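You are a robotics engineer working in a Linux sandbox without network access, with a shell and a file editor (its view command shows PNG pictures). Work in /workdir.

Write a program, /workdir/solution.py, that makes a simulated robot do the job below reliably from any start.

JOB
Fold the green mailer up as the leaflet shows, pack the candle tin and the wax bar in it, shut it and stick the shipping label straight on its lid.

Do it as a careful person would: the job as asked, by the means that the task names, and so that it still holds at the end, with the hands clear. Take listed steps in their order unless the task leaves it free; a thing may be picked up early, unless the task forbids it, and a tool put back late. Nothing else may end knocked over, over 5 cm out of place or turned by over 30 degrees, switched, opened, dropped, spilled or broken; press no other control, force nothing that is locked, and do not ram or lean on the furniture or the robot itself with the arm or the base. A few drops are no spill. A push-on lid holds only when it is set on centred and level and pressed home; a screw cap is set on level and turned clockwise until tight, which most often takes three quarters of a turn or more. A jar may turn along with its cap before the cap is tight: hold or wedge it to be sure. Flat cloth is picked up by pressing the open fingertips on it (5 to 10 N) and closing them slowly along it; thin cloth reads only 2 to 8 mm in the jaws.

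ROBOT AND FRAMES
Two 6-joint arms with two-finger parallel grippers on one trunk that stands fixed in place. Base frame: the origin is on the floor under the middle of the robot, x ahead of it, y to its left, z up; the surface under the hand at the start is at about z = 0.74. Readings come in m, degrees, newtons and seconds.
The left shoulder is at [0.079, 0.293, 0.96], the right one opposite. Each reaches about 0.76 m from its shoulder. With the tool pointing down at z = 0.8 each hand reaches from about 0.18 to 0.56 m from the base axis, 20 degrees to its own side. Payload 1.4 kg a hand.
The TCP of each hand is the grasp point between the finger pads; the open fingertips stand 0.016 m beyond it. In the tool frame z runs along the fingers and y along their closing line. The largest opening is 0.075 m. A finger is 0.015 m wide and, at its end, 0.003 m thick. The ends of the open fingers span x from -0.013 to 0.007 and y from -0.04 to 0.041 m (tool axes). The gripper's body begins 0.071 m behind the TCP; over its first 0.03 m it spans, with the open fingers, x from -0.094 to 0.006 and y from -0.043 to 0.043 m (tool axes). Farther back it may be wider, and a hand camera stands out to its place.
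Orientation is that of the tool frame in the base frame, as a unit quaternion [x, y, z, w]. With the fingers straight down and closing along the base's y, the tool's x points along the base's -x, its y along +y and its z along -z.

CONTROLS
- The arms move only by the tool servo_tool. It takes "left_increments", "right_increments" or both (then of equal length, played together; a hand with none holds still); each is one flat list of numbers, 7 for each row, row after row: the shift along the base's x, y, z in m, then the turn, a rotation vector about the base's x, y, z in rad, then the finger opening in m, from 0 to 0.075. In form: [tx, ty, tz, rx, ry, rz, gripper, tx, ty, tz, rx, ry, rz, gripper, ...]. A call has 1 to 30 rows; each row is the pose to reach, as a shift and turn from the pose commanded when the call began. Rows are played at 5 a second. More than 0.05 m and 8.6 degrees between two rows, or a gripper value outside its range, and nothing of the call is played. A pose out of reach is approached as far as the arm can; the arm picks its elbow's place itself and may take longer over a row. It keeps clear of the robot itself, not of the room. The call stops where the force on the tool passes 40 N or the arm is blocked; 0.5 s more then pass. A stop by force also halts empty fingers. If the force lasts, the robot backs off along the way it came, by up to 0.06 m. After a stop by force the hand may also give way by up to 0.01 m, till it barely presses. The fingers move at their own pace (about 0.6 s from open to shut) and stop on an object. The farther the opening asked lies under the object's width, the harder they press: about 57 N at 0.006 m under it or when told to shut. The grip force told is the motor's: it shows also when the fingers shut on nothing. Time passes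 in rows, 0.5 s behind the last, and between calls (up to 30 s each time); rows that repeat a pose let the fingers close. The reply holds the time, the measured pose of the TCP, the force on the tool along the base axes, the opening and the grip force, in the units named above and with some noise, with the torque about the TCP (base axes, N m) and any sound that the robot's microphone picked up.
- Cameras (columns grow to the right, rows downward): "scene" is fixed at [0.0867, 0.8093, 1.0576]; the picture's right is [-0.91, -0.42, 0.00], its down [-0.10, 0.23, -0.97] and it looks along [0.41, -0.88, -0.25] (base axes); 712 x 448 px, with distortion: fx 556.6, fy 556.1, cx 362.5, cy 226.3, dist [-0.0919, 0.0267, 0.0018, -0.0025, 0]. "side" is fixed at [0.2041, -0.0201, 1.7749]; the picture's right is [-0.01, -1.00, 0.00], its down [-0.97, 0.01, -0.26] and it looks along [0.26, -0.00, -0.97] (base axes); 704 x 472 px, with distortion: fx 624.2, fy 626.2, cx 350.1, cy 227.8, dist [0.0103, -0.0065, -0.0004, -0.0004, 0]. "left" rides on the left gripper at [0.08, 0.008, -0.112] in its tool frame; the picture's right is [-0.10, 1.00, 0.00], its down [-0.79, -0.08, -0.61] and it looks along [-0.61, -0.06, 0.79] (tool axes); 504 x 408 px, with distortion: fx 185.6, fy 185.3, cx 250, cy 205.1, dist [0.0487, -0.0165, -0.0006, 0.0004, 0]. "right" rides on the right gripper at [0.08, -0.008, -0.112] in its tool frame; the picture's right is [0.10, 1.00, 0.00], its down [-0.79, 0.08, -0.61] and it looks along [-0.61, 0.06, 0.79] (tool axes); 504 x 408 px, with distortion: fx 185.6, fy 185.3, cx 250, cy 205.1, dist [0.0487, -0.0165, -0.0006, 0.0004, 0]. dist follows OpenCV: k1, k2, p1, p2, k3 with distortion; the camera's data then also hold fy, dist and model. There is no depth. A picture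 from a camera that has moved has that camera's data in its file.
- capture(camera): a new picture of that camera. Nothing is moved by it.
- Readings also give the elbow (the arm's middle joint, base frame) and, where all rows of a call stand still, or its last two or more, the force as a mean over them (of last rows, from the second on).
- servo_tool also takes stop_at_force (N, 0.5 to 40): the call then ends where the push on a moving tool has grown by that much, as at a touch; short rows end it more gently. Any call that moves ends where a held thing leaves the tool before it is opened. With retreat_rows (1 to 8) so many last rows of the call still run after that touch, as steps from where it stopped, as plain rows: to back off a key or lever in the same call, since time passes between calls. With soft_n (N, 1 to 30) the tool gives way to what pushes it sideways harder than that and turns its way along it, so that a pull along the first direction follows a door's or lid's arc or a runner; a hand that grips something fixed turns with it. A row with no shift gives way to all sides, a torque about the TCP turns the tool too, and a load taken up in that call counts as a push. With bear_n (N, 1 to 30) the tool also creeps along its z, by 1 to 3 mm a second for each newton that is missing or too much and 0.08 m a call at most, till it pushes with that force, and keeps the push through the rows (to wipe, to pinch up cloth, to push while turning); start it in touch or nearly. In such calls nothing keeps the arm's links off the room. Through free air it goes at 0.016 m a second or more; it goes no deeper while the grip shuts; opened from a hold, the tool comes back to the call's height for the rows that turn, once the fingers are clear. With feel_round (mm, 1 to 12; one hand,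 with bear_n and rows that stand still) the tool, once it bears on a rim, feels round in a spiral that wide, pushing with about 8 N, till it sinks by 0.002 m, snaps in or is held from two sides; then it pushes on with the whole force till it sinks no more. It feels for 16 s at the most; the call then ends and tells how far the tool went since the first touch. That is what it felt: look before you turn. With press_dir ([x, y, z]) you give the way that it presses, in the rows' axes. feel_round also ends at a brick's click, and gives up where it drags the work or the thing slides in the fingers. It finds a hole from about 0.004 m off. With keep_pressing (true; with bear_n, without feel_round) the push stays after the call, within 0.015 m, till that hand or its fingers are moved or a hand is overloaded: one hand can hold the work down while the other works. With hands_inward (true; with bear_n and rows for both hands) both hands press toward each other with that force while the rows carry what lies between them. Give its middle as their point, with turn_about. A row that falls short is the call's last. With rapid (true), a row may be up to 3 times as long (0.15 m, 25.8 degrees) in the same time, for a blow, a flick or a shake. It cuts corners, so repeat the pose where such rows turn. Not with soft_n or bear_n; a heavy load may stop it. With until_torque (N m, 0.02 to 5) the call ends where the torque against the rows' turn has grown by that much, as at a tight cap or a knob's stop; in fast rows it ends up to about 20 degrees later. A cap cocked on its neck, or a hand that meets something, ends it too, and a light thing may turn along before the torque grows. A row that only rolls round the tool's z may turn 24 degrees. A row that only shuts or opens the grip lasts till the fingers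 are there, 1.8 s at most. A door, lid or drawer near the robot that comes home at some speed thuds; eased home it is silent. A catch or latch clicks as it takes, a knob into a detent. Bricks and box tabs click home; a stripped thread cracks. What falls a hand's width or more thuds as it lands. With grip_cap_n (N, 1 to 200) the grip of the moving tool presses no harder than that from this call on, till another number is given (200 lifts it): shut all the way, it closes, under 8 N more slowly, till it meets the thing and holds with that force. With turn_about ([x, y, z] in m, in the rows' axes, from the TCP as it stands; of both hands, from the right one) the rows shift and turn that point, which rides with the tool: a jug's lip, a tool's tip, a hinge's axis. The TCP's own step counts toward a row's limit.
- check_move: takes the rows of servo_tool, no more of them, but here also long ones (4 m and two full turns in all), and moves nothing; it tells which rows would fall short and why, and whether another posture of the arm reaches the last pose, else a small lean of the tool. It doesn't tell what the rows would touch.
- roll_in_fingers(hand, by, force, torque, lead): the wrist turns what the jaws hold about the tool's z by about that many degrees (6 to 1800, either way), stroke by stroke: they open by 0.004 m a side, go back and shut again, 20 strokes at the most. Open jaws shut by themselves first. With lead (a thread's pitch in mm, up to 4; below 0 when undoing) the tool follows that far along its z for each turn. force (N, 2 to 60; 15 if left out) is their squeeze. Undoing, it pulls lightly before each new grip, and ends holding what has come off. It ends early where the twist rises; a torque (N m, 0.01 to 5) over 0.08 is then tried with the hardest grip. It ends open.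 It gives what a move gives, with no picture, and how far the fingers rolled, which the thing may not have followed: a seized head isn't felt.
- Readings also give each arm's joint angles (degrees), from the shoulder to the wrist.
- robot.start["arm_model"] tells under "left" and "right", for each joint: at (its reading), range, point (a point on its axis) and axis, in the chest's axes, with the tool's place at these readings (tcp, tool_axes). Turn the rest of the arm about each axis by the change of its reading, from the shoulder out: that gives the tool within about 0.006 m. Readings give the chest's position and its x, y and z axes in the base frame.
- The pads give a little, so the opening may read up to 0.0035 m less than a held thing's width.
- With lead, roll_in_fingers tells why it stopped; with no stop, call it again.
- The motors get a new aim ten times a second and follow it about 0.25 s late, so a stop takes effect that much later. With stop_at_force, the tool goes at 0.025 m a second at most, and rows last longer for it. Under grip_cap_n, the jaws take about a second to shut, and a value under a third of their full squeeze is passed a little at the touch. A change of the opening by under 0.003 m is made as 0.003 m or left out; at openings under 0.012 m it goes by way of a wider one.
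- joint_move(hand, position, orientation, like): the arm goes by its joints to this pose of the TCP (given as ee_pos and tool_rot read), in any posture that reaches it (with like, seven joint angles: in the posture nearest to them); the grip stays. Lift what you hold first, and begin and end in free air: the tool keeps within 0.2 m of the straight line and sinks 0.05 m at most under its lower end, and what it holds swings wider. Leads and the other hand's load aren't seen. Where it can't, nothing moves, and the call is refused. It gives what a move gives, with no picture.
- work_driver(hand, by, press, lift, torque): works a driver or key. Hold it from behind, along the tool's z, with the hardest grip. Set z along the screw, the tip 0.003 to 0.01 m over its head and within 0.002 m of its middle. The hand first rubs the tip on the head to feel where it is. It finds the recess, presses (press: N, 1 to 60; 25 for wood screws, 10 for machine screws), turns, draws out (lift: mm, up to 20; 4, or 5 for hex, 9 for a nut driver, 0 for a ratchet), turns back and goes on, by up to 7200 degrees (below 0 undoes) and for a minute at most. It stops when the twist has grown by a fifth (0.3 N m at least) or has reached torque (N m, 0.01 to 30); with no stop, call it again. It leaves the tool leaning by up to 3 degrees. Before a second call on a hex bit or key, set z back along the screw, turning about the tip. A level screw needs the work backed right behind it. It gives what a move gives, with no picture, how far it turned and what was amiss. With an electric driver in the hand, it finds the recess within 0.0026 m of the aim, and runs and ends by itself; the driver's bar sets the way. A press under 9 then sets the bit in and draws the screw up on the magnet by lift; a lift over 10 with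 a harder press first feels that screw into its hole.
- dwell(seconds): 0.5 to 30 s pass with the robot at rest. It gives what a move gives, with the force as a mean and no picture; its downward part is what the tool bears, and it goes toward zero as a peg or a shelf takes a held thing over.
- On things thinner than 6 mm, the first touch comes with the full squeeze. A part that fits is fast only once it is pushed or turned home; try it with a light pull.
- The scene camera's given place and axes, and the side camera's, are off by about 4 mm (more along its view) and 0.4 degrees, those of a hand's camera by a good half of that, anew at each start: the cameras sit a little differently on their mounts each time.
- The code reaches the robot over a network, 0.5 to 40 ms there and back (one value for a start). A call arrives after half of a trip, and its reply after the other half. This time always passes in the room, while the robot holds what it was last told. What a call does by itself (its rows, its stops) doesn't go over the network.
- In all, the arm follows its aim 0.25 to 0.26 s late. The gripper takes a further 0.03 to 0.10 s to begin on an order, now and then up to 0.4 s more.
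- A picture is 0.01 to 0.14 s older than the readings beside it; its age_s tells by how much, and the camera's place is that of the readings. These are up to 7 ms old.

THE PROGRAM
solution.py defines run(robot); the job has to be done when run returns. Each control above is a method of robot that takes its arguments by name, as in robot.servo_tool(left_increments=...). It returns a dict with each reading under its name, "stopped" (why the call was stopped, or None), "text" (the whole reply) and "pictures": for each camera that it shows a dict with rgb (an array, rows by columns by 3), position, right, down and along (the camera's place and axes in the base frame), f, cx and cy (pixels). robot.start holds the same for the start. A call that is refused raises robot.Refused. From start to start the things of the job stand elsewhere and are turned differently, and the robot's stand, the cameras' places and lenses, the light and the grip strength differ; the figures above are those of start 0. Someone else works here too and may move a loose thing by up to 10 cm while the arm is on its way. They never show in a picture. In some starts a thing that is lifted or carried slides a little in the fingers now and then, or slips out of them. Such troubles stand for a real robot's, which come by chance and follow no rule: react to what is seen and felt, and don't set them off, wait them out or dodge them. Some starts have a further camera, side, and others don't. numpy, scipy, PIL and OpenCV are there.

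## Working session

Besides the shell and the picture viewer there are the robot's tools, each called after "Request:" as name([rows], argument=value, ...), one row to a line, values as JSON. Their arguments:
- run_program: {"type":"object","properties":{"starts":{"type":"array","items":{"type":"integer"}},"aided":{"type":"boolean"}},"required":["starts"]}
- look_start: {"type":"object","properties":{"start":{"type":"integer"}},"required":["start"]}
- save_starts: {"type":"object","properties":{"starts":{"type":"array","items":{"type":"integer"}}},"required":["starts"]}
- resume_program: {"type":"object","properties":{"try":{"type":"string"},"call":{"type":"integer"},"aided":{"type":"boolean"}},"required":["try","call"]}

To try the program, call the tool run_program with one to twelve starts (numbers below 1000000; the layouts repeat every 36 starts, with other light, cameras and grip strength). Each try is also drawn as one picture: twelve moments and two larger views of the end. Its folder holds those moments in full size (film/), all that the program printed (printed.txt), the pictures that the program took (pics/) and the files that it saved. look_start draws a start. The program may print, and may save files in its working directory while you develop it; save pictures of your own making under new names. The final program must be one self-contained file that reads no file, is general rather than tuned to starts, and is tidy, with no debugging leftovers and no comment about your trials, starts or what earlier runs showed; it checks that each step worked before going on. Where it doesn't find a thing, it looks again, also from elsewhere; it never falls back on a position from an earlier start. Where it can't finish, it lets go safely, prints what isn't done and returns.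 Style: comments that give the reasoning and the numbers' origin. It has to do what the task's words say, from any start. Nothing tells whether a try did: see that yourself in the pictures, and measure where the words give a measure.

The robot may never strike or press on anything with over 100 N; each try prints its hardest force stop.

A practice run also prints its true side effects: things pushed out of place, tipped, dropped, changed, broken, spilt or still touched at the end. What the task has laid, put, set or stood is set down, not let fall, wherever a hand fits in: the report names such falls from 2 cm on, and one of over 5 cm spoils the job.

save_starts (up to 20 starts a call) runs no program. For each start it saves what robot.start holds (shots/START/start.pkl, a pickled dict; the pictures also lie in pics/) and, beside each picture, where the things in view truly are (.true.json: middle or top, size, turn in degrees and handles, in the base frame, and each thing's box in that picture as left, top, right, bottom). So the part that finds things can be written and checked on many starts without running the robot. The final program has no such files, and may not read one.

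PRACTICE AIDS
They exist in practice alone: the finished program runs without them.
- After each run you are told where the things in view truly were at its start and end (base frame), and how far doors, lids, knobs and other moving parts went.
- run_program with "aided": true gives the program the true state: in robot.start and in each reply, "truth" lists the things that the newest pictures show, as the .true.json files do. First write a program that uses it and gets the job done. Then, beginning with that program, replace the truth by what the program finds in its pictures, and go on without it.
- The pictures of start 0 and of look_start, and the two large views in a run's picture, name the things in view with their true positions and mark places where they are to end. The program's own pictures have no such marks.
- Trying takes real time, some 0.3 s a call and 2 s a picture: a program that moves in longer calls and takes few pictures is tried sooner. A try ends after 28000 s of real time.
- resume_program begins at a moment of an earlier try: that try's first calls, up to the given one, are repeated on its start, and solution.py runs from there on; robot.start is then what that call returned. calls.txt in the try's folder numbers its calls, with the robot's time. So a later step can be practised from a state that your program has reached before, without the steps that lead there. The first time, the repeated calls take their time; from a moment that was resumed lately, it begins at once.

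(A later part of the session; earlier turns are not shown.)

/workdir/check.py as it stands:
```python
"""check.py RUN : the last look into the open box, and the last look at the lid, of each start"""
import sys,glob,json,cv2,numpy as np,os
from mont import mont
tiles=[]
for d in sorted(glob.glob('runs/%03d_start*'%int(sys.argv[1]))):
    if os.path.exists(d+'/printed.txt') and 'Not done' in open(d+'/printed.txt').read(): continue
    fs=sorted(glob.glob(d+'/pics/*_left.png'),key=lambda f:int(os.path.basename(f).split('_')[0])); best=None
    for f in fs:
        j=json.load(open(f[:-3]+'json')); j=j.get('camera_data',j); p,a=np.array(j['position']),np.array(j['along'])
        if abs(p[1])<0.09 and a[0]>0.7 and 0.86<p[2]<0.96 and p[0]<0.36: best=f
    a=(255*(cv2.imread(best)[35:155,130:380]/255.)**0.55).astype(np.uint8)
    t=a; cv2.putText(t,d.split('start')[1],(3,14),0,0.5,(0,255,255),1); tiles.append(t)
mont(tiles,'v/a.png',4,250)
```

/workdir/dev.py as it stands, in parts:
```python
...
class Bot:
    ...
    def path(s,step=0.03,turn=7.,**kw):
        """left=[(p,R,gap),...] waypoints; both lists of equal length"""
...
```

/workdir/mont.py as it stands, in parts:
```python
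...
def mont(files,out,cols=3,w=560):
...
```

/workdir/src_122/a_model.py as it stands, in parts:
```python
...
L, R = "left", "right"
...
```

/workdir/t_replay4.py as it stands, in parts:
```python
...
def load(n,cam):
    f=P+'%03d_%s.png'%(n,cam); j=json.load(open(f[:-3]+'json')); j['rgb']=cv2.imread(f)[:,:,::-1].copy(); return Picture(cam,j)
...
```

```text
truly, at the start (base frame, m): green mailer middle [0.415, -0.06, 0.741], turned -67.0 degrees; candle tin middle [0.518, 0.258, 0.75], turned 145.0 degrees; green mailer inside top [0.419, -0.058, 0.743], turned -67.0 degrees; wax bar middle [0.414, 0.225, 0.749], turned 4.0 degrees; shipping label middle [0.578, -0.348, 0.815], turned -69.0 degrees; green mailer front wall middle [0.344, -0.09, 0.741], turned to -0.0 degrees (shut 90.0, open 0.0); green mailer right front ear middle [0.389, -0.191, 0.741], turned to -0.0 degrees (shut 90.0, open 0.0); green mailer left front ear middle [0.302, 0.011, 0.741], turned to -0.0 degrees (shut 90.0, open 0.0); green mailer right outer wall middle [0.465, -0.175, 0.741], turned to -0.0 degrees (shut 90.0, open 0.0); green mailer right wall top middle [0.479, -0.207, 0.741], turned to -0.0 degrees (shut 90.0, open 0.0); green mailer left outer wall middle [0.366, 0.055, 0.741], turned to -0.0 degrees (shut 90.0, open 0.0); green mailer back wall middle [0.487, -0.029, 0.741], turned to -0.0 degrees (shut 90.0, open 0.0); green mailer right inner wall middle [0.492, -0.238, 0.741], turned to -0.0 degrees (shut 90.0, open 0.0); green mailer left wall top middle [0.352, 0.087, 0.741], turned to -0.0 degrees (shut 90.0, open 0.0); green mailer right back ear middle [0.529, -0.131, 0.741], turned to 0.0 degrees (shut 90.0, open 0.0); green mailer left back ear middle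 [0.442, 0.072, 0.741], turned to 0.0 degrees (shut 90.0, open 0.0)
truly, at the end (base frame, m): green mailer middle [0.372, -0.043, 0.741], turned -91.0 degrees; candle tin middle [0.518, 0.258, 0.75], turned 145.0 degrees; green mailer inside top [0.376, -0.044, 0.743], turned -91.0 degrees; wax bar middle [0.389, 0.271, 0.749], turned 0.0 degrees; shipping label middle [0.578, -0.348, 0.815], turned -69.0 degrees; green mailer left wall top middle [0.373, 0.047, 0.805], turned to 78.6 degrees (shut 90.0, open 0.0); green mailer left front ear middle [0.347, 0.047, 0.771], turned to 89.4 degrees (shut 90.0, open 0.0); green mailer left outer wall middle [0.373, 0.05, 0.773], turned to 89.6 degrees (shut 90.0, open 0.0); green mailer right inner wall middle [0.369, -0.237, 0.743], turned to 0.1 degrees (shut 90.0, open 0.0); green mailer right front ear middle [0.344, -0.137, 0.771], turned to 78.9 degrees (shut 90.0, open 0.0); green mailer left inner wall middle [0.373, 0.043, 0.775], turned to 100.6 degrees (shut 90.0, open 0.0); green mailer right wall top middle [0.369, -0.203, 0.742], turned to 1.0 degrees (shut 90.0, open 0.0); green mailer right outer wall middle [0.37, -0.168, 0.742], turned to 0.3 degrees (shut 90.0, open 0.0); green mailer left back ear middle [0.426, 0.046, 0.777], turned to 89.2 degrees (shut 90.0, open 0.0); green mailer right back ear middle [0.431, -0.153, 0.769], turned to 23.1 degrees (shut 90.0, open 0.0); green mailer left lid wing middle [0.492, 0.059, 0.82], turned to 0.4 degrees (shut 90.0, open 0.0)
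truly, parts that move: green mailer front wall turns from 90 (shut) to 0 (open) degrees: -0 at the start, -24.3 to 112.5 on the way, 90.1 at the end; green mailer right front ear turns from 90 (shut) to 0 (open) degrees: -0 at the start, -0 to 158.1 on the way, 78.9 at the end; green mailer left front ear turns from 90 (shut) to 0 (open) degrees: -0 at the start, -0 to 155.5 on the way, 89.4 at the end; green mailer right outer wall turns from 90 (shut) to 0 (open) degrees: -0 at the start, -7.2 to 5.2 on the way, 0.3 at the end; green mailer right wall top turns from 90 (shut) to 0 (open) degrees: -0 at the start, -0 to 5.6 on the way, 1 at the end; green mailer left outer wall turns from 90 (shut) to 0 (open) degrees: -0 at the start, -0.5 to 90.6 on the way, 89.6 at the end; green mailer back wall turns from 90 (shut) to 0 (open) degrees: -0 at the start, -0 to 117.6 on the way, 46.4 at the end; green mailer right inner wall turns from 90 (shut) to 0 (open) degrees: -0 at the start, -0 to 0.2 on the way, 0.1 at the end
Trying again, because the arm was stopped (stopped in row 1 (right hand): the force on the tool passed its limit at 40 N (the readings are from after the stop); the commanded pose is now the measured one).
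Trying again, because a right ear stayed out.
Trying again, because a right ear stayed out.
Not done: folding the mailer, packing, shutting the lid, sticking on the label, because a right ear stayed out.

start 3051: the program ran to its end; ended at 853 s after 737 calls; force stops 0; side effects: none; picture: runs/122_start3051/film.png
truly, at the start (base frame, m): green mailer middle [0.461, 0.063, 0.741], turned -101.0 degrees; candle tin middle [0.617, 0.277, 0.75], turned 67.0 degrees; green mailer inside top [0.465, 0.062, 0.743], turned -101.0 degrees; wax bar middle [0.476, 0.412, 0.749], turned -109.0 degrees; shipping label middle [0.573, -0.211, 0.815], turned -86.0 degrees; green mailer right front ear middle [0.365, -0.03, 0.741], turned to -0.0 degrees (shut 90.0, open 0.0); green mailer left front ear middle [0.408, 0.186, 0.741], turned to -0.0 degrees (shut 90.0, open 0.0); green mailer right wall top middle [0.43, -0.094, 0.741], turned to -0.0 degrees (shut 90.0, open 0.0); green mailer right outer wall middle [0.437, -0.06, 0.741], turned to -0.0 degrees (shut 90.0, open 0.0); green mailer front wall middle [0.385, 0.078, 0.741], turned to 0.0 degrees (shut 90.0, open 0.0); green mailer right inner wall middle [0.423, -0.127, 0.741], turned to -0.0 degrees (shut 90.0, open 0.0); green mailer left outer wall middle [0.486, 0.185, 0.741], turned to -0.0 degrees (shut 90.0, open 0.0); green mailer left wall top middle [0.493, 0.22, 0.741], turned to -0.0 degrees (shut 90.0, open 0.0); green mailer left inner wall middle [0.5, 0.253, 0.741], turned to -0.0 degrees (shut 90.0, open 0.0); green mailer right back ear middle [0.515, -0.06, 0.741], turned to 0.0 degrees (shut 90.0, open 0.0); green mailer left back ear middle [0.558, 0.156, 0.741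], turned to 0.0 degrees (shut 90.0, open 0.0)
truly, at the end (base frame, m): shipping label middle [0.441, -0.018, 0.804], turned -93.0 degrees; green mailer right wall top middle [0.437, -0.088, 0.804], turned to 94.1 degrees (shut 90.0, open 0.0); green mailer left wall top middle [0.447, 0.092, 0.804], turned to 94.1 degrees (shut 90.0, open 0.0); green mailer right front ear middle [0.41, -0.087, 0.772], turned to 89.4 degrees (shut 90.0, open 0.0); green mailer right outer wall middle [0.436, -0.092, 0.773], turned to 89.6 degrees (shut 90.0, open 0.0); green mailer right lid wing middle [0.439, -0.08, 0.78], turned to 91.7 degrees (shut 90.0, open 0.0); green mailer right inner wall middle [0.437, -0.085, 0.773], turned to 85.2 degrees (shut 90.0, open 0.0); green mailer left outer wall middle [0.448, 0.095, 0.773], turned to 89.6 degrees (shut 90.0, open 0.0); green mailer left lid wing middle [0.449, 0.082, 0.78], turned to 92.9 degrees (shut 90.0, open 0.0); green mailer left inner wall middle [0.447, 0.088, 0.773], turned to 85.3 degrees (shut 90.0, open 0.0); green mailer lid middle [0.442, 0.002, 0.802], turned to 91.5 degrees (shut 90.0, open 0.0); green mailer front wall middle [0.395, 0.005, 0.773], turned to 89.2 degrees (shut 90.0, open 0.0); green mailer tuck flap middle [0.398, 0.004, 0.772], turned to 88.1 degrees (shut 90.0, open 0.0); green mailer back wall middle [0.488, -0.001, 0.773], turned to 91.2 degrees (shut 90.0, open 0.0); label feeder middle [0.617, -0.208, 0.777], turned -86.0 degrees
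truly, parts that move: green mailer right front ear turns from 90 (shut) to 0 (open) degrees: -0 at the start, -0 to 160.9 on the way, 89.4 at the end; green mailer left front ear turns from 90 (shut) to 0 (open) degrees: -0 at the start, -0 to 147.9 on the way, 89.4 at the end; green mailer right wall top turns from 90 (shut) to 0 (open) degrees: -0 at the start, -0 to 98.4 on the way, 94.1 at the end; green mailer right outer wall turns from 90 (shut) to 0 (open) degrees: -0 at the start, -6.5 to 90.4 on the way, 89.6 at the end; green mailer front wall turns from 90 (shut) to 0 (open) degrees: 0 at the start, -25.5 to 111.5 on the way, 89.2 at the end; green mailer right inner wall turns from 90 (shut) to 0 (open) degrees: -0 at the start, -0 to 111.3 on the way, 85.2 at the end; green mailer left outer wall turns from 90 (shut) to 0 (open) degrees: -0 at the start, -0.6 to 90.9 on the way, 89.6 at the end; green mailer left wall top turns from 90 (shut) to 0 (open) degrees: -0 at the start, -0 to 101.9 on the way, 94.1 at the end

start 3053: the program ran to its end; ended at 867 s after 822 calls; force stops 0; side effects: none; picture: runs/122_start3053/film.png
truly, at the start (base frame, m): green mailer middle [0.378, -0.041, 0.741], turned -112.0 degrees; candle tin middle [0.387, 0.238, 0.75], turned 162.0 degrees; green mailer inside top [0.382, -0.043, 0.743], turned -112.0 degrees; wax bar middle [0.491, 0.374, 0.749], turned -102.0 degrees; shipping label middle [0.52, -0.299, 0.815], turned -106.0 degrees; green mailer left front ear middle [0.348, 0.089, 0.741], turned to -0.0 degrees (shut 90.0, open 0.0); green mailer left inner wall middle [0.45, 0.139, 0.741], turned to -0.0 degrees (shut 90.0, open 0.0); green mailer left wall top middle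 [0.437, 0.107, 0.741], turned to -0.0 degrees (shut 90.0, open 0.0); green mailer left outer wall middle [0.424, 0.075, 0.741], turned to -0.0 degrees (shut 90.0, open 0.0); green mailer front wall middle [0.306, -0.012, 0.741], turned to 0.0 degrees (shut 90.0, open 0.0); green mailer left back ear middle [0.49, 0.033, 0.741], turned to 0.0 degrees (shut 90.0, open 0.0); green mailer right inner wall middle [0.306, -0.221, 0.741], turned to -0.0 degrees (shut 90.0, open 0.0); green mailer right wall top middle [0.318, -0.19, 0.741], turned to -0.0 degrees (shut 90.0, open 0.0); green mailer back wall middle [0.45, -0.07, 0.741], turned to -0.0 degrees (shut 90.0, open 0.0); green mailer left lid wing middle [0.559, -0.001, 0.741], turned to 0.0 degrees (shut 90.0, open 0.0); green mailer right outer wall middle [0.331, -0.157, 0.741], turned to -0.0 degrees (shut 90.0, open 0.0)
truly, at the end (base frame, m): shipping label middle [0.448, -0.029, 0.804], turned -89.0 degrees; green mailer left wall top middle [0.447, 0.08, 0.804], turned to 93.9 degrees (shut 90.0, open 0.0); green mailer right wall top middle [0.449, -0.1, 0.804], turned to 94.7 degrees (shut 90.0, open 0.0); green mailer left outer wall middle [0.447, 0.083, 0.773], turned to 89.6 degrees (shut 90.0, open 0.0); green mailer left lid wing middle [0.449, 0.071, 0.78], turned to 91.2 degrees (shut 90.0, open 0.0); green mailer left inner wall middle [0.447, 0.076, 0.773], turned to 85.4 degrees (shut 90.0, open 0.0); green mailer right outer wall middle [0.449, -0.104, 0.773], turned to 89.6 degrees (shut 90.0, open 0.0); green mailer right lid wing middle [0.451, -0.093, 0.78], turned to 89.0 degrees (shut 90.0, open 0.0); green mailer right inner wall middle [0.449, -0.097, 0.773], turned to 84.6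 degrees (shut 90.0, open 0.0); green mailer lid middle [0.448, -0.01, 0.802], turned to 91.5 degrees (shut 90.0, open 0.0); green mailer front wall middle [0.401, -0.011, 0.773], turned to 89.2 degrees (shut 90.0, open 0.0); green mailer tuck flap middle [0.404, -0.011, 0.772], turned to 88.1 degrees (shut 90.0, open 0.0); label feeder middle [0.562, -0.312, 0.777], turned -106.0 degrees; green mailer back wall middle [0.494, -0.01, 0.773], turned to 91.2 degrees (shut 90.0, open 0.0); mailer leaflet middle [0.707, 0.13, 0.873], turned -77.0 degrees; folded teal t-shirt middle [0.392, 0.585, 0.771], turned -89.0 degrees
truly, parts that move: green mailer left front ear turns from 90 (shut) to 0 (open) degrees: -0 at the start, -0 to 147.6 on the way, 90 at the end; green mailer left inner wall turns from 90 (shut) to 0 (open) degrees: -0 at the start, -0 to 110 on the way, 85.4 at the end; green mailer left wall top turns from 90 (shut) to 0 (open) degrees: -0 at the start, -0 to 101.9 on the way, 93.9 at the end; green mailer left outer wall turns from 90 (shut) to 0 (open) degrees: -0 at the start, -0 to 90.4 on the way, 89.6 at the end; green mailer front wall turns from 90 (shut) to 0 (open) degrees: 0 at the start, -26.9 to 111.4 on the way, 89.2 at the end; green mailer left back ear turns from 90 (shut) to 0 (open) degrees: 0 at the start, 0 to 121.3 on the way, 90 at the end; green mailer right inner wall turns from 90 (shut) to 0 (open) degrees: -0 at the start, -0 to 111.3 on the way, 84.6 at the end; green mailer right wall top turns from 90 (shut) to 0 (open) degrees: -0 at the start, -0 to 99.3 on the way, 94.7 at the end
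Trying again, because the ear stayed down.

start 3059: the program ran to its end; ended at 835 s after 782 calls; force stops 0; side effects: none; picture: runs/122_start3059/film.png
truly, at the start (base frame, m): green mailer middle [0.426, -0.141, 0.741], turned -95.0 degrees; candle tin middle [0.451, 0.144, 0.75], turned 176.0 degrees; green mailer inside top [0.43, -0.141, 0.743], turned -95.0 degrees; wax bar middle [0.645, 0.107, 0.749], turned -23.0 degrees; shipping label middle [0.602, -0.388, 0.815], turned -101.0 degrees; green mailer right wall top middle [0.413, -0.3, 0.741], turned to -0.0 degrees (shut 90.0, open 0.0); green mailer right outer wall middle [0.416, -0.266, 0.741], turned to -0.0 degrees (shut 90.0, open 0.0); green mailer right inner wall middle [0.41, -0.334, 0.741], turned to -0.0 degrees (shut 90.0, open 0.0); green mailer right front ear middle [0.341, -0.245, 0.741], turned to -0.0 degrees (shut 90.0, open 0.0); green mailer right back ear middle [0.493, -0.257, 0.741], turned to 0.0 degrees (shut 90.0, open 0.0); green mailer front wall middle [0.349, -0.135, 0.741], turned to -0.0 degrees (shut 90.0, open 0.0); green mailer back wall middle [0.504, -0.148, 0.741], turned to -0.0 degrees (shut 90.0, open 0.0); green mailer right lid wing middle [0.571, -0.258, 0.741], turned to 0.0 degrees (shut 90.0, open 0.0); green mailer lid middle [0.58, -0.154, 0.741], turned to -0.0 degrees (shut 90.0, open 0.0); folded teal t-shirt middle [0.542, 0.535, 0.771], turned -89.0 degrees; green mailer left front ear middle [0.359, -0.025, 0.741], turned to -0.0 degrees (shut 90.0, open 0.0)
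truly, at the end (base frame, m): shipping label middle [0.44, -0.039, 0.804], turned -94.0 degrees; green mailer right wall top middle [0.437, -0.11, 0.804], turned to 94.7 degrees (shut 90.0, open 0.0); green mailer left wall top middle [0.452, 0.07, 0.804], turned to 94.5 degrees (shut 90.0, open 0.0); green mailer right front ear middle [0.41, -0.107, 0.772], turned to 89.4 degrees (shut 90.0, open 0.0); green mailer right outer wall middle [0.436, -0.113, 0.773], turned to 89.6 degrees (shut 90.0, open 0.0); green mailer left outer wall middle [0.452, 0.074, 0.773], turned to 89.6 degrees (shut 90.0, open 0.0); green mailer right lid wing middle [0.44, -0.101, 0.78], turned to 91.1 degrees (shut 90.0, open 0.0); green mailer right inner wall middle [0.437, -0.106, 0.773], turned to 84.6 degrees (shut 90.0, open 0.0); green mailer left inner wall middle [0.452, 0.066, 0.773], turned to 84.9 degrees (shut 90.0, open 0.0); green mailer front wall middle [0.397, -0.016, 0.773], turned to 89.2 degrees (shut 90.0, open 0.0); green mailer tuck flap middle [0.4, -0.016, 0.772], turned to 88.1 degrees (shut 90.0, open 0.0); green mailer lid middle [0.445, -0.02, 0.802], turned to 91.5 degrees (shut 90.0, open 0.0); green mailer back wall middle [0.49, -0.024, 0.773], turned to 91.2 degrees (shut 90.0, open 0.0); label feeder middle [0.646, -0.396, 0.777], turned -101.0 degrees; folded teal t-shirt middle [0.542, 0.535, 0.771], turned -89.0 degrees
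truly, parts that move: green mailer right wall top turns from 90 (shut) to 0 (open) degrees: -0 at the start, -0 to 99.2 on the way, 94.7 at the end; green mailer right outer wall turns from 90 (shut) to 0 (open) degrees: -0 at the start, -7 to 90.4 on the way, 89.6 at the end; green mailer right inner wall turns from 90 (shut) to 0 (open) degrees: -0 at the start, -0 to 104.7 on the way, 84.6 at the end; green mailer right front ear turns from 90 (shut) to 0 (open) degrees: -0 at the start, -0 to 156 on the way, 89.4 at the end; green mailer right back ear turns from 90 (shut) to 0 (open) degrees: 0 at the start, 0 to 128.8 on the way, 89.4 at the end; green mailer front wall turns from 90 (shut) to 0 (open) degrees: -0 at the start, -26.7 to 112.4 on the way, 89.2 at the end; green mailer back wall turns from 90 (shut) to 0 (open) degrees: -0 at the start, -0 to 116.1 on the way, 91.2 at the end; green mailer right lid wing turns from 90 (shut) to 0 (open) degrees: 0 at the start, 0 to 172 on the way, 91.1 at the end
```

```bash
cd /workdir && cmp solution.py sol_122.py && cmp solution.py runs/122_start3059/solution.py && echo same; python3 check.py 122; cp v/a.png v/inside122.png; cat mont.py | head -20; ls runs/122_start3036/film | tr '\n' ' '; echo; ls runs/122_start3049/pics/*.png | xargs -n1 basename | awk -F_ '$1>=300' | tr '\n' ' '; grep -n -i "stop" runs/122_start3049/calls.txt | head
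```

```text
same
import sys,cv2,numpy as np
def mont(files,out,cols=3,w=560):
    ims=[]
    for f in files:
        im=cv2.imread(f) if isinstance(f,str) else f
        if im is None: continue
        h=int(im.shape[0]*w/im.shape[1]); im=cv2.resize(im,(w,h),interpolation=cv2.INTER_AREA if w<im.shape[1] else cv2.INTER_CUBIC)
        if isinstance(f,str): cv2.putText(im,f[-26:],(4,14),0,0.45,(0,255,255),1)
        ims.append(im)
    H=max(i.shape[0] for i in ims)
    ims=[np.pad(i,((0,H-i.shape[0]),(0,0),(0,0))) for i in ims]
    while len(ims)%cols: ims.append(np.zeros_like(ims[0]))
    cv2.imwrite(out,np.vstack([np.hstack(ims[i:i+cols]) for i in range(0,len(ims),cols)]))
if __name__=='__main__':
    mont(sys.argv[4:],sys.argv[1],int(sys.argv[2]),int(sys.argv[3]))
00_0s.png 01_57s.png 02_92s.png 03_166s.png 04_292s.png 05_352s.png 06_428s.png 07_491s.png 08_601s.png 09_687s.png 10_740s.png 11_830s.png 
310_right.png 311_scene.png 312_side.png 322_right.png 323_scene.png 324_side.png 328_right.png 329_scene.png 330_side.png 347_right.png 348_scene.png 349_side.png 367_right.png 368_scene.png 369_side.png 376_right.png 377_scene.png 378_side.png 382_right.png 383_scene.png 384_side.png 404_right.png 405_scene.png 406_side.png 413_right.png 414_scene.png 415_side.png 419_right.png 420_scene.png 421_side.png 440_right.png 441_scene.png 442_side.png 
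```

View /workdir/v/inside122.png

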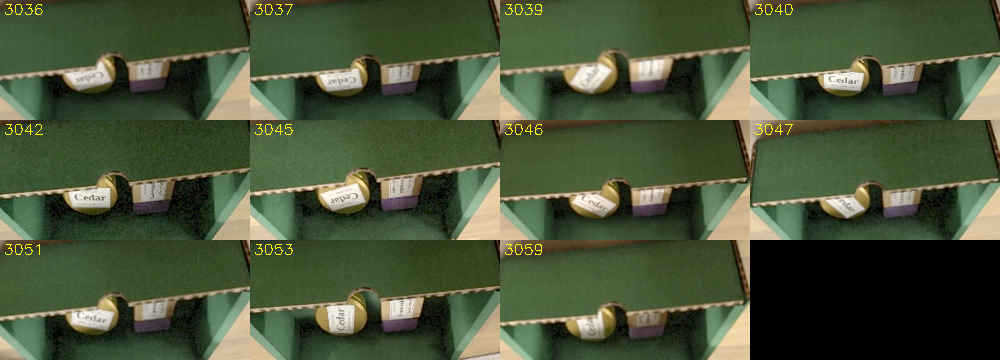

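```bash
cd /workdir && sed -n 184,354p src/e_fold.py | grep -v "#dbg"
```

```text
        hand = self.holder
        self.work_farther_out()
        self.retire(OTHER[hand])
        with suppress(Trouble):
            if hand in self.holds:
                self.steer(self.box(), 80)
                self.follow(OTHER[hand], *self.fixed, doubt=["back"])
                if np.linalg.norm(vec(*self.holds[hand]) - HOLD[hand]) < 22:
                    return
        self.retire(hand)
        self.look(L, R, *self.fixed, slid=6, doubt=["front", "back"])
        self.seize_front(hand)

    def raise_back(self):
        """Hold the lid down and carry the floor up and over it."""
        self.steer(self.places["back"], 80)
        self.follow(L, *self.fixed)
        f, hold = self.box(), tool(L, 45, 0, 45)
        self.move({L: [f.pose((155, 50, 30), hold, SHUT)]})
        self.settle({L: f.pose((155, 50, 10), hold, SHUT)}, 1)
        self.press(L, 18)

        def over(floor, pushing=True):
            along, across = vec(cos(floor), 0, -sin(floor)), vec(sin(floor), 0, cos(floor))
            return self.wall_grip(f, 80 + 0.22 * floor, floor, 3 * along + pushing * floor / 13 * across)

        self.move({R: [over(a) for a in (15, 30, 45, 60, 75, 90)]})
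        self.move({R: [over(a) for a in (100, 109)]})
        self.move({R: [over(a, False) for a in (100, 85, 70, 55)]})
        self.nudge(L, load=0 * Z)
        self.play({L: [self.goal[L]._replace(place=self.goal[L].place + shift)
                       for shift in (15 * Z + 10 * f.v, 60 * Z + 130 * f.v)]})
        self.move({R: [over(a, False) for a in (40, 20)] + [self.wall_grip(f, 80)]})
        self.move({R: [self.wall_grip(f, a, load=(70 - a) / 7 * Z) for a in (92, 104, 117)]})
        self.move({R: [self.wall_grip(f, a, load=-3 * Z) for a in (104, 90, LEANING)]})
        self.belief.expect("back", 49, 8)
        self.belief.loosen("lid", 5)
        self.follow(L, *self.fixed, doubt=["back"])
        require(self.belief["back"] > 34, "the back wall stayed down")

    def fold_ear(self, hand, wall, place):
        """Push an ear round with one fingertip, far enough for it to stay."""
        def behind(ear, reach=27, off=6, force=0, up=0):
            angle = self.belief[wall] + (end > 0) * min(ear / 6, 6)
            hinge, inward = vec(end * cos(angle), 0, sin(angle)), vec(-end * sin(angle), 0, cos(angle))
            along, face = cos(ear) * s * Y + sin(ear) * inward, sin(ear) * s * Y - cos(ear) * inward
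            point = vec(end * 46.5, s * 90, up) + (20 if end > 0 else 26) * hinge + reach * along + off * face
            turn = tool(hand, 42, min(25, ear / 2.4)) if end > 0 else tool(hand, 28, max(0, 18 - ear / 5), -60)
            return self.box().pose(point, turn, SHUT, load=-force * face)

        s, (end, clear, high) = SIGN[hand], (1, 26, 9) if wall == "back" else (-1, 20, 4)
        self.steer(place, LEANING)
        self.follow()
        if self.belief[f"{hand} {wall} ear"] < 55:
            self.move({hand: [behind(0, 70, 20, up=55)]})
            self.follow(hand, *self.fixed)
            self.track({hand: [behind(0, reach, clear, up=high) for reach in (60, 42, 27)]
                        + [behind(ear, force=1.5) for ear in range(0, 141, 20)]})
            self.move({hand: [behind(90), behind(70, off=14), behind(60, 45, 25, up=50), behind(60, 45, 35, up=85)]})
            self.belief.expect(f"{hand} {wall} ear", 72, 6)

    def finger(self, f, hand, v, z, lean, gap=SHUT, push=(0, 0)):
        """The tip of the inner finger at this place across a side wall."""
        s = SIGN[hand]
        return f.pose((-5, s * v, z), tool(hand, lean), gap, vec(0, -s * gap / 2, 16), (0, s * push[0], push[1]))

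    def raise_outer(self, hand, wall):
        """Lift the box, and set it down with the side flap on a finger."""
        f, holder = self.box(), self.holder
        aside = f.shifted(v=-60 * SIGN[hand], z=115)
        self.move({holder: [self.wall_grip(f.shifted(z=60), wall - 2), self.wall_grip(aside, wall - 2)],
                   hand: [self.finger(f, hand, 205, z, 45) for z in (110, 80)]})
        self.track({holder: [self.wall_grip(g, wall - 2) for g in (aside, f.shifted(z=115))]
                    + [self.wall_grip(f.shifted(z=z), wall) for z in (78, 46, 20, 9, 8, 8)],
                    hand: [self.finger(f, hand, *row) for row in (
                        (205, 28, 45), (200, 28, 45), (180, 25, 45), (160, 25, 45), (148, 28, 45),
                        (137, 38, 45), (120, 48, 42), (101, 54, 38, SHUT, (-1, 0)))]})
        self.hold_down()

    def hold_down(self):
        self.press(self.holder, 6, 2, 40)

    def sweep(self, hand, *rows):
        """Take the inner finger through these rows.

        A half-rolled wall springs back once it is let go, so after a stop the finger goes straight on.
        """
        self.follow()
        for way in [self.finger(self.box(), hand, *row) for row in rows]:
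            attempt(partial(self.track, {hand: [way]}, step=10), self.hold_down, 3)

    def roll(self, hand, wall, approach):
        """Roll the inner wall over the ears, from these first rows of the finger on."""
        if wall == LEANING:
            self.turn_front(84)
        self.sweep(hand, *approach)
        if self.rolling != hand:
            self.rolling, self.clicked = hand, False
        if wall == LEANING:
            self.turn_front(LEANING)
        self.sweep(hand, (48, 65, 12, 58), (48, 51, 10, 53), (50, 38, 7, 48), (54, 26, 4, 42), (62, 18, 1, 33),
                   (72, 17, 0, 23), (79, 22, -1, 18))
        self.latch(hand)

    def roll_again(self, hand, wall):
        """Come at a half-rolled wall from the side; a finger from above would flatten it.

        Leaning by 45 degrees, the outer finger is 41 mm lower than the inner one: it props the outer
        wall up while the other passes over the top.  Jaws wider than the inner wall's 61 mm would
        catch it by its edge.
        """
        for part, angle in (("outer", 60), ("top", 55), ("inner", 45)):  # what the creases spring back to
            self.belief.expect(f"{hand} {part}", angle, 10)
        self.steer(self.places[hand], wall)
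        self.follow(hand, *self.fixed, doubt=[f"{hand} outer", f"{hand} inner"])
        self.move({hand: [self.finger(self.box(), hand, 155, z, 45, 58) for z in (150, 80)]})
        self.hold_down()
        self.roll(hand, wall, [(112, 74, 45, 58), (88, 78, 45, 58), (70, 83, 45, 58), (59, 84, 43, 56),
                               (52, 74, 28, 55)])

    def turn_front(self, *angles):
        """Turn the front wall about its crease, from where the hand now presses it down."""
        self.follow()
        f, start = self.box(), self.goal[self.holder]
        hinge, ways = start.place + f.at(-46.5, 0, HALF_CARD) - self.point(self.holder, 0 * Z), []
        for angle in angles:
            turn = rot((angle - self.belief["front"]) * f.v)
            ways.append(start._replace(place=hinge + turn @ (start.place - hinge), turn=turn @ start.turn))
        self.play({self.holder: ways})

    def latch(self, hand):
        """Click the inner wall's tab into the floor.

        A firm pinch drags the tab across the floor to its slot.  A light one then lets the pads
        slide, so that they pull the inner wall down beside the outer one.
        """
        for v in (91, 95, 99, 93, 87):
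            for gap, cap in ((0, 16), (14, 16), (0, 6)):
                self.track({hand: [self.finger(self.box(), hand, v - gap / 2, 26, -2, gap)]}, grip_cap_n=cap)
            require(6 < self.width[hand] < 15, f"the {hand} inner wall did not come down")  # three plies
            for _ in range(7):
                if not self.clicked:
                    self.nudge(hand, -2.5 * Z, load=-7 * Z)
            self.nudge(hand, load=0 * Z, gap=18)
            if self.clicked:
                break
        else:
            raise Trouble(f"the {hand} tab did not click")
        for part, angle in (("outer", 89.5), ("top", 80), ("inner", 99), ("front ear", 89), ("back ear", 89)):
            self.belief.expect(f"{hand} {part}", angle, 1)
        self.nudge(hand, gap=26)
        self.nudge(hand, 75 * Z)

    def fold_side(self, hand):
        """Ears, outer wall, inner wall.  Once a side is done, the front wall can stand upright."""
        wall, ears = LEANING if hand == L else 91, [f"{hand} front ear", f"{hand} back ear"]
        if self.rolling == hand:
            return self.roll_again(hand, wall)
        self.fold_ear(hand, "back", self.places[L if hand == L else "ear"])
        self.fold_ear(hand, "front", self.places[hand])
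        if wall != LEANING:
            self.steer(self.places[hand], 98)
            self.steer(self.places[hand], wall)
        self.follow(hand, *self.fixed, doubt=ears)
        require(min(self.belief[ear] for ear in ears) > 45, f"a {hand} ear stayed out")
        self.raise_outer(hand, wall)
        self.roll(hand, wall, [(99, 106, 35), (79, 105, 30, SHUT, (-1, 0)), (63, 97, 22, 46), (51, 82, 16, 62)])
```

```bash
cd /workdir && python3 - <<'E'
import glob,cv2,json,os,numpy as np
from mont import mont
t=[]
for d in sorted(glob.glob('runs/122_start*')):
    if '3049' in d: continue
    f=sorted(glob.glob(d+'/pics/*_scene.png'),key=lambda f:int(os.path.basename(f).split('_')[0]))[-1]
    j=json.load(open(f[:-3]+'json')); p=np.array([0.445,0,0.79])-j['position']; R=np.array([j['right'],j['down'],j['along']])@p
    u,v=int(j['cx']+j['f']*R[0]/R[2]),int(j['cy']+j['f']*R[1]/R[2])
    a=cv2.resize(cv2.imread(f)[max(0,v-45):v+45,max(0,u-75):u+75],(250,150)); cv2.putText(a,d[-4:],(3,14),0,0.5,(0,255,255),1); t.append(a)
mont(t,'v/lids122.png',4,250)
P='runs/122_start3049/pics/'
mont([P+'%d_right.png'%n for n in(310,322,328,347,367,376,382,404)],'v/f3049.png',4,380)
E
awk 'NR>=288 && NR<=350 {printf "%s:%s%s ", $1,$2,substr($4,1,1)}' runs/122_start3049/calls.txt
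```

```text
288:318.1s 289:319.4s 290:320.4s 291:321.1s 292:321.1c 293:321.2c 294:321.3c 295:328.0s 296:328.7s 297:331.0s 298:331.1c 299:331.1c 300:331.2c 301:338.4s 302:339.2s 303:340.0s 304:340.7s 305:341.7s 306:342.6s 307:343.6s 308:344.5s 309:345.2s 310:346.0s 311:346.7s 312:348.7s 313:349.6s 314:350.4s 315:352.7s 316:352.8c 317:352.8c 318:352.9c 319:359.4s 320:360.2s 321:360.9s 322:361.7s 323:362.6s 324:363.4s 325:364.1s 326:364.9s 327:365.6s 328:366.4s 329:367.1s 330:368.9s 331:370.5s 332:371.2s 333:372.0s 334:372.7s 335:372.8c 336:372.8c 337:372.9c 338:380.8s 339:381.7s 340:382.5s 341:384.9s 342:385.8s 343:386.6s 344:386.6c 345:386.7c 346:386.7c 347:392.9s 348:393.7s 349:396.1s 350:396.1c 
```

View /workdir/v/lids122.png

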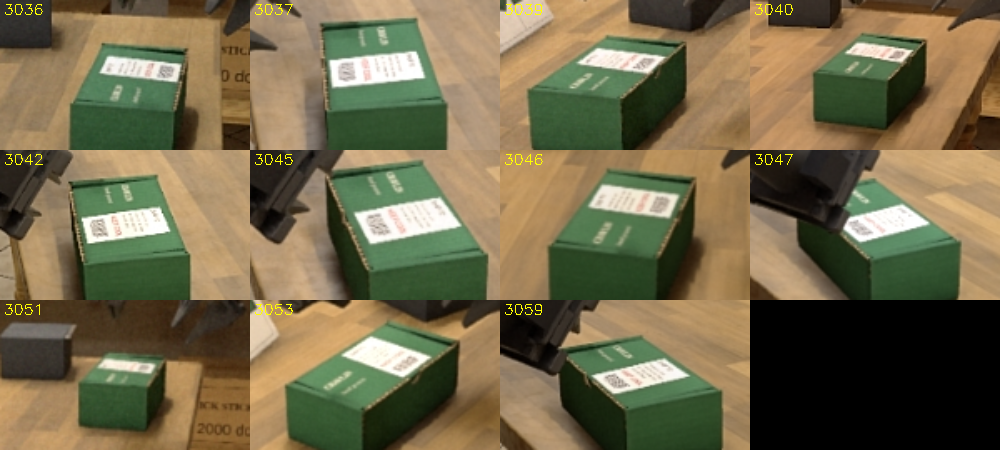

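View /workdir/v/f3049.png

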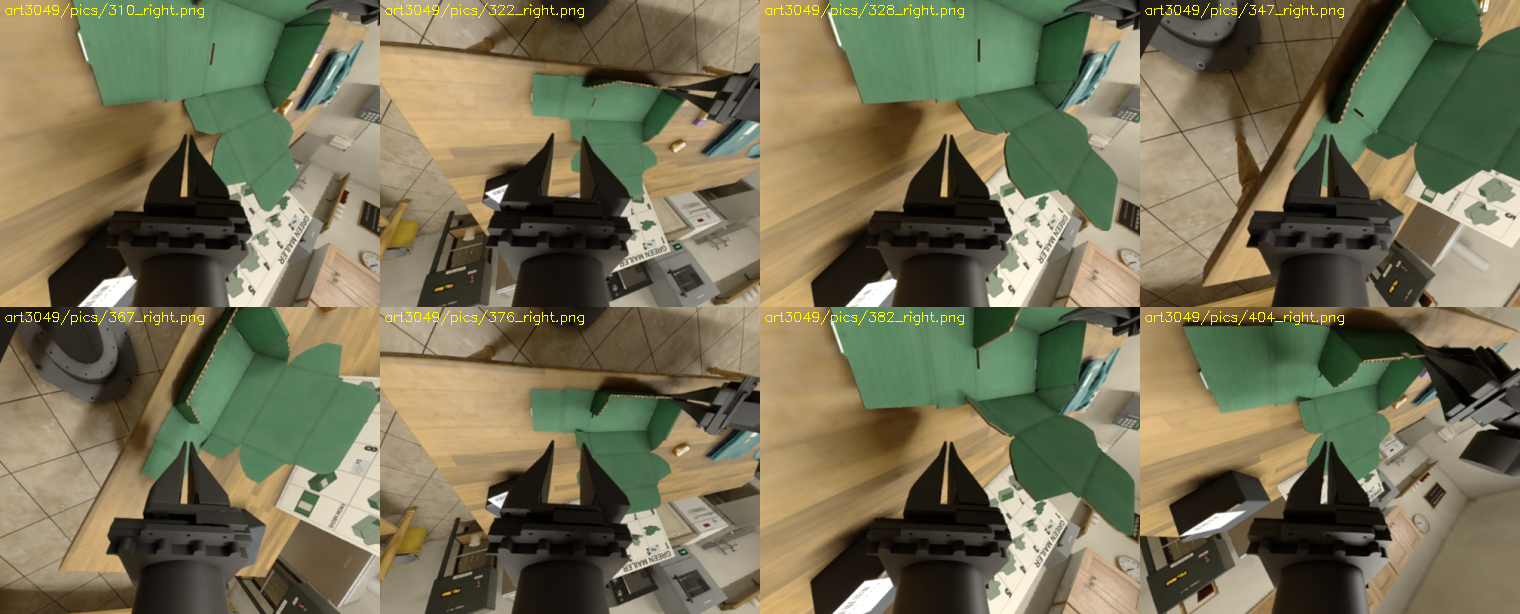

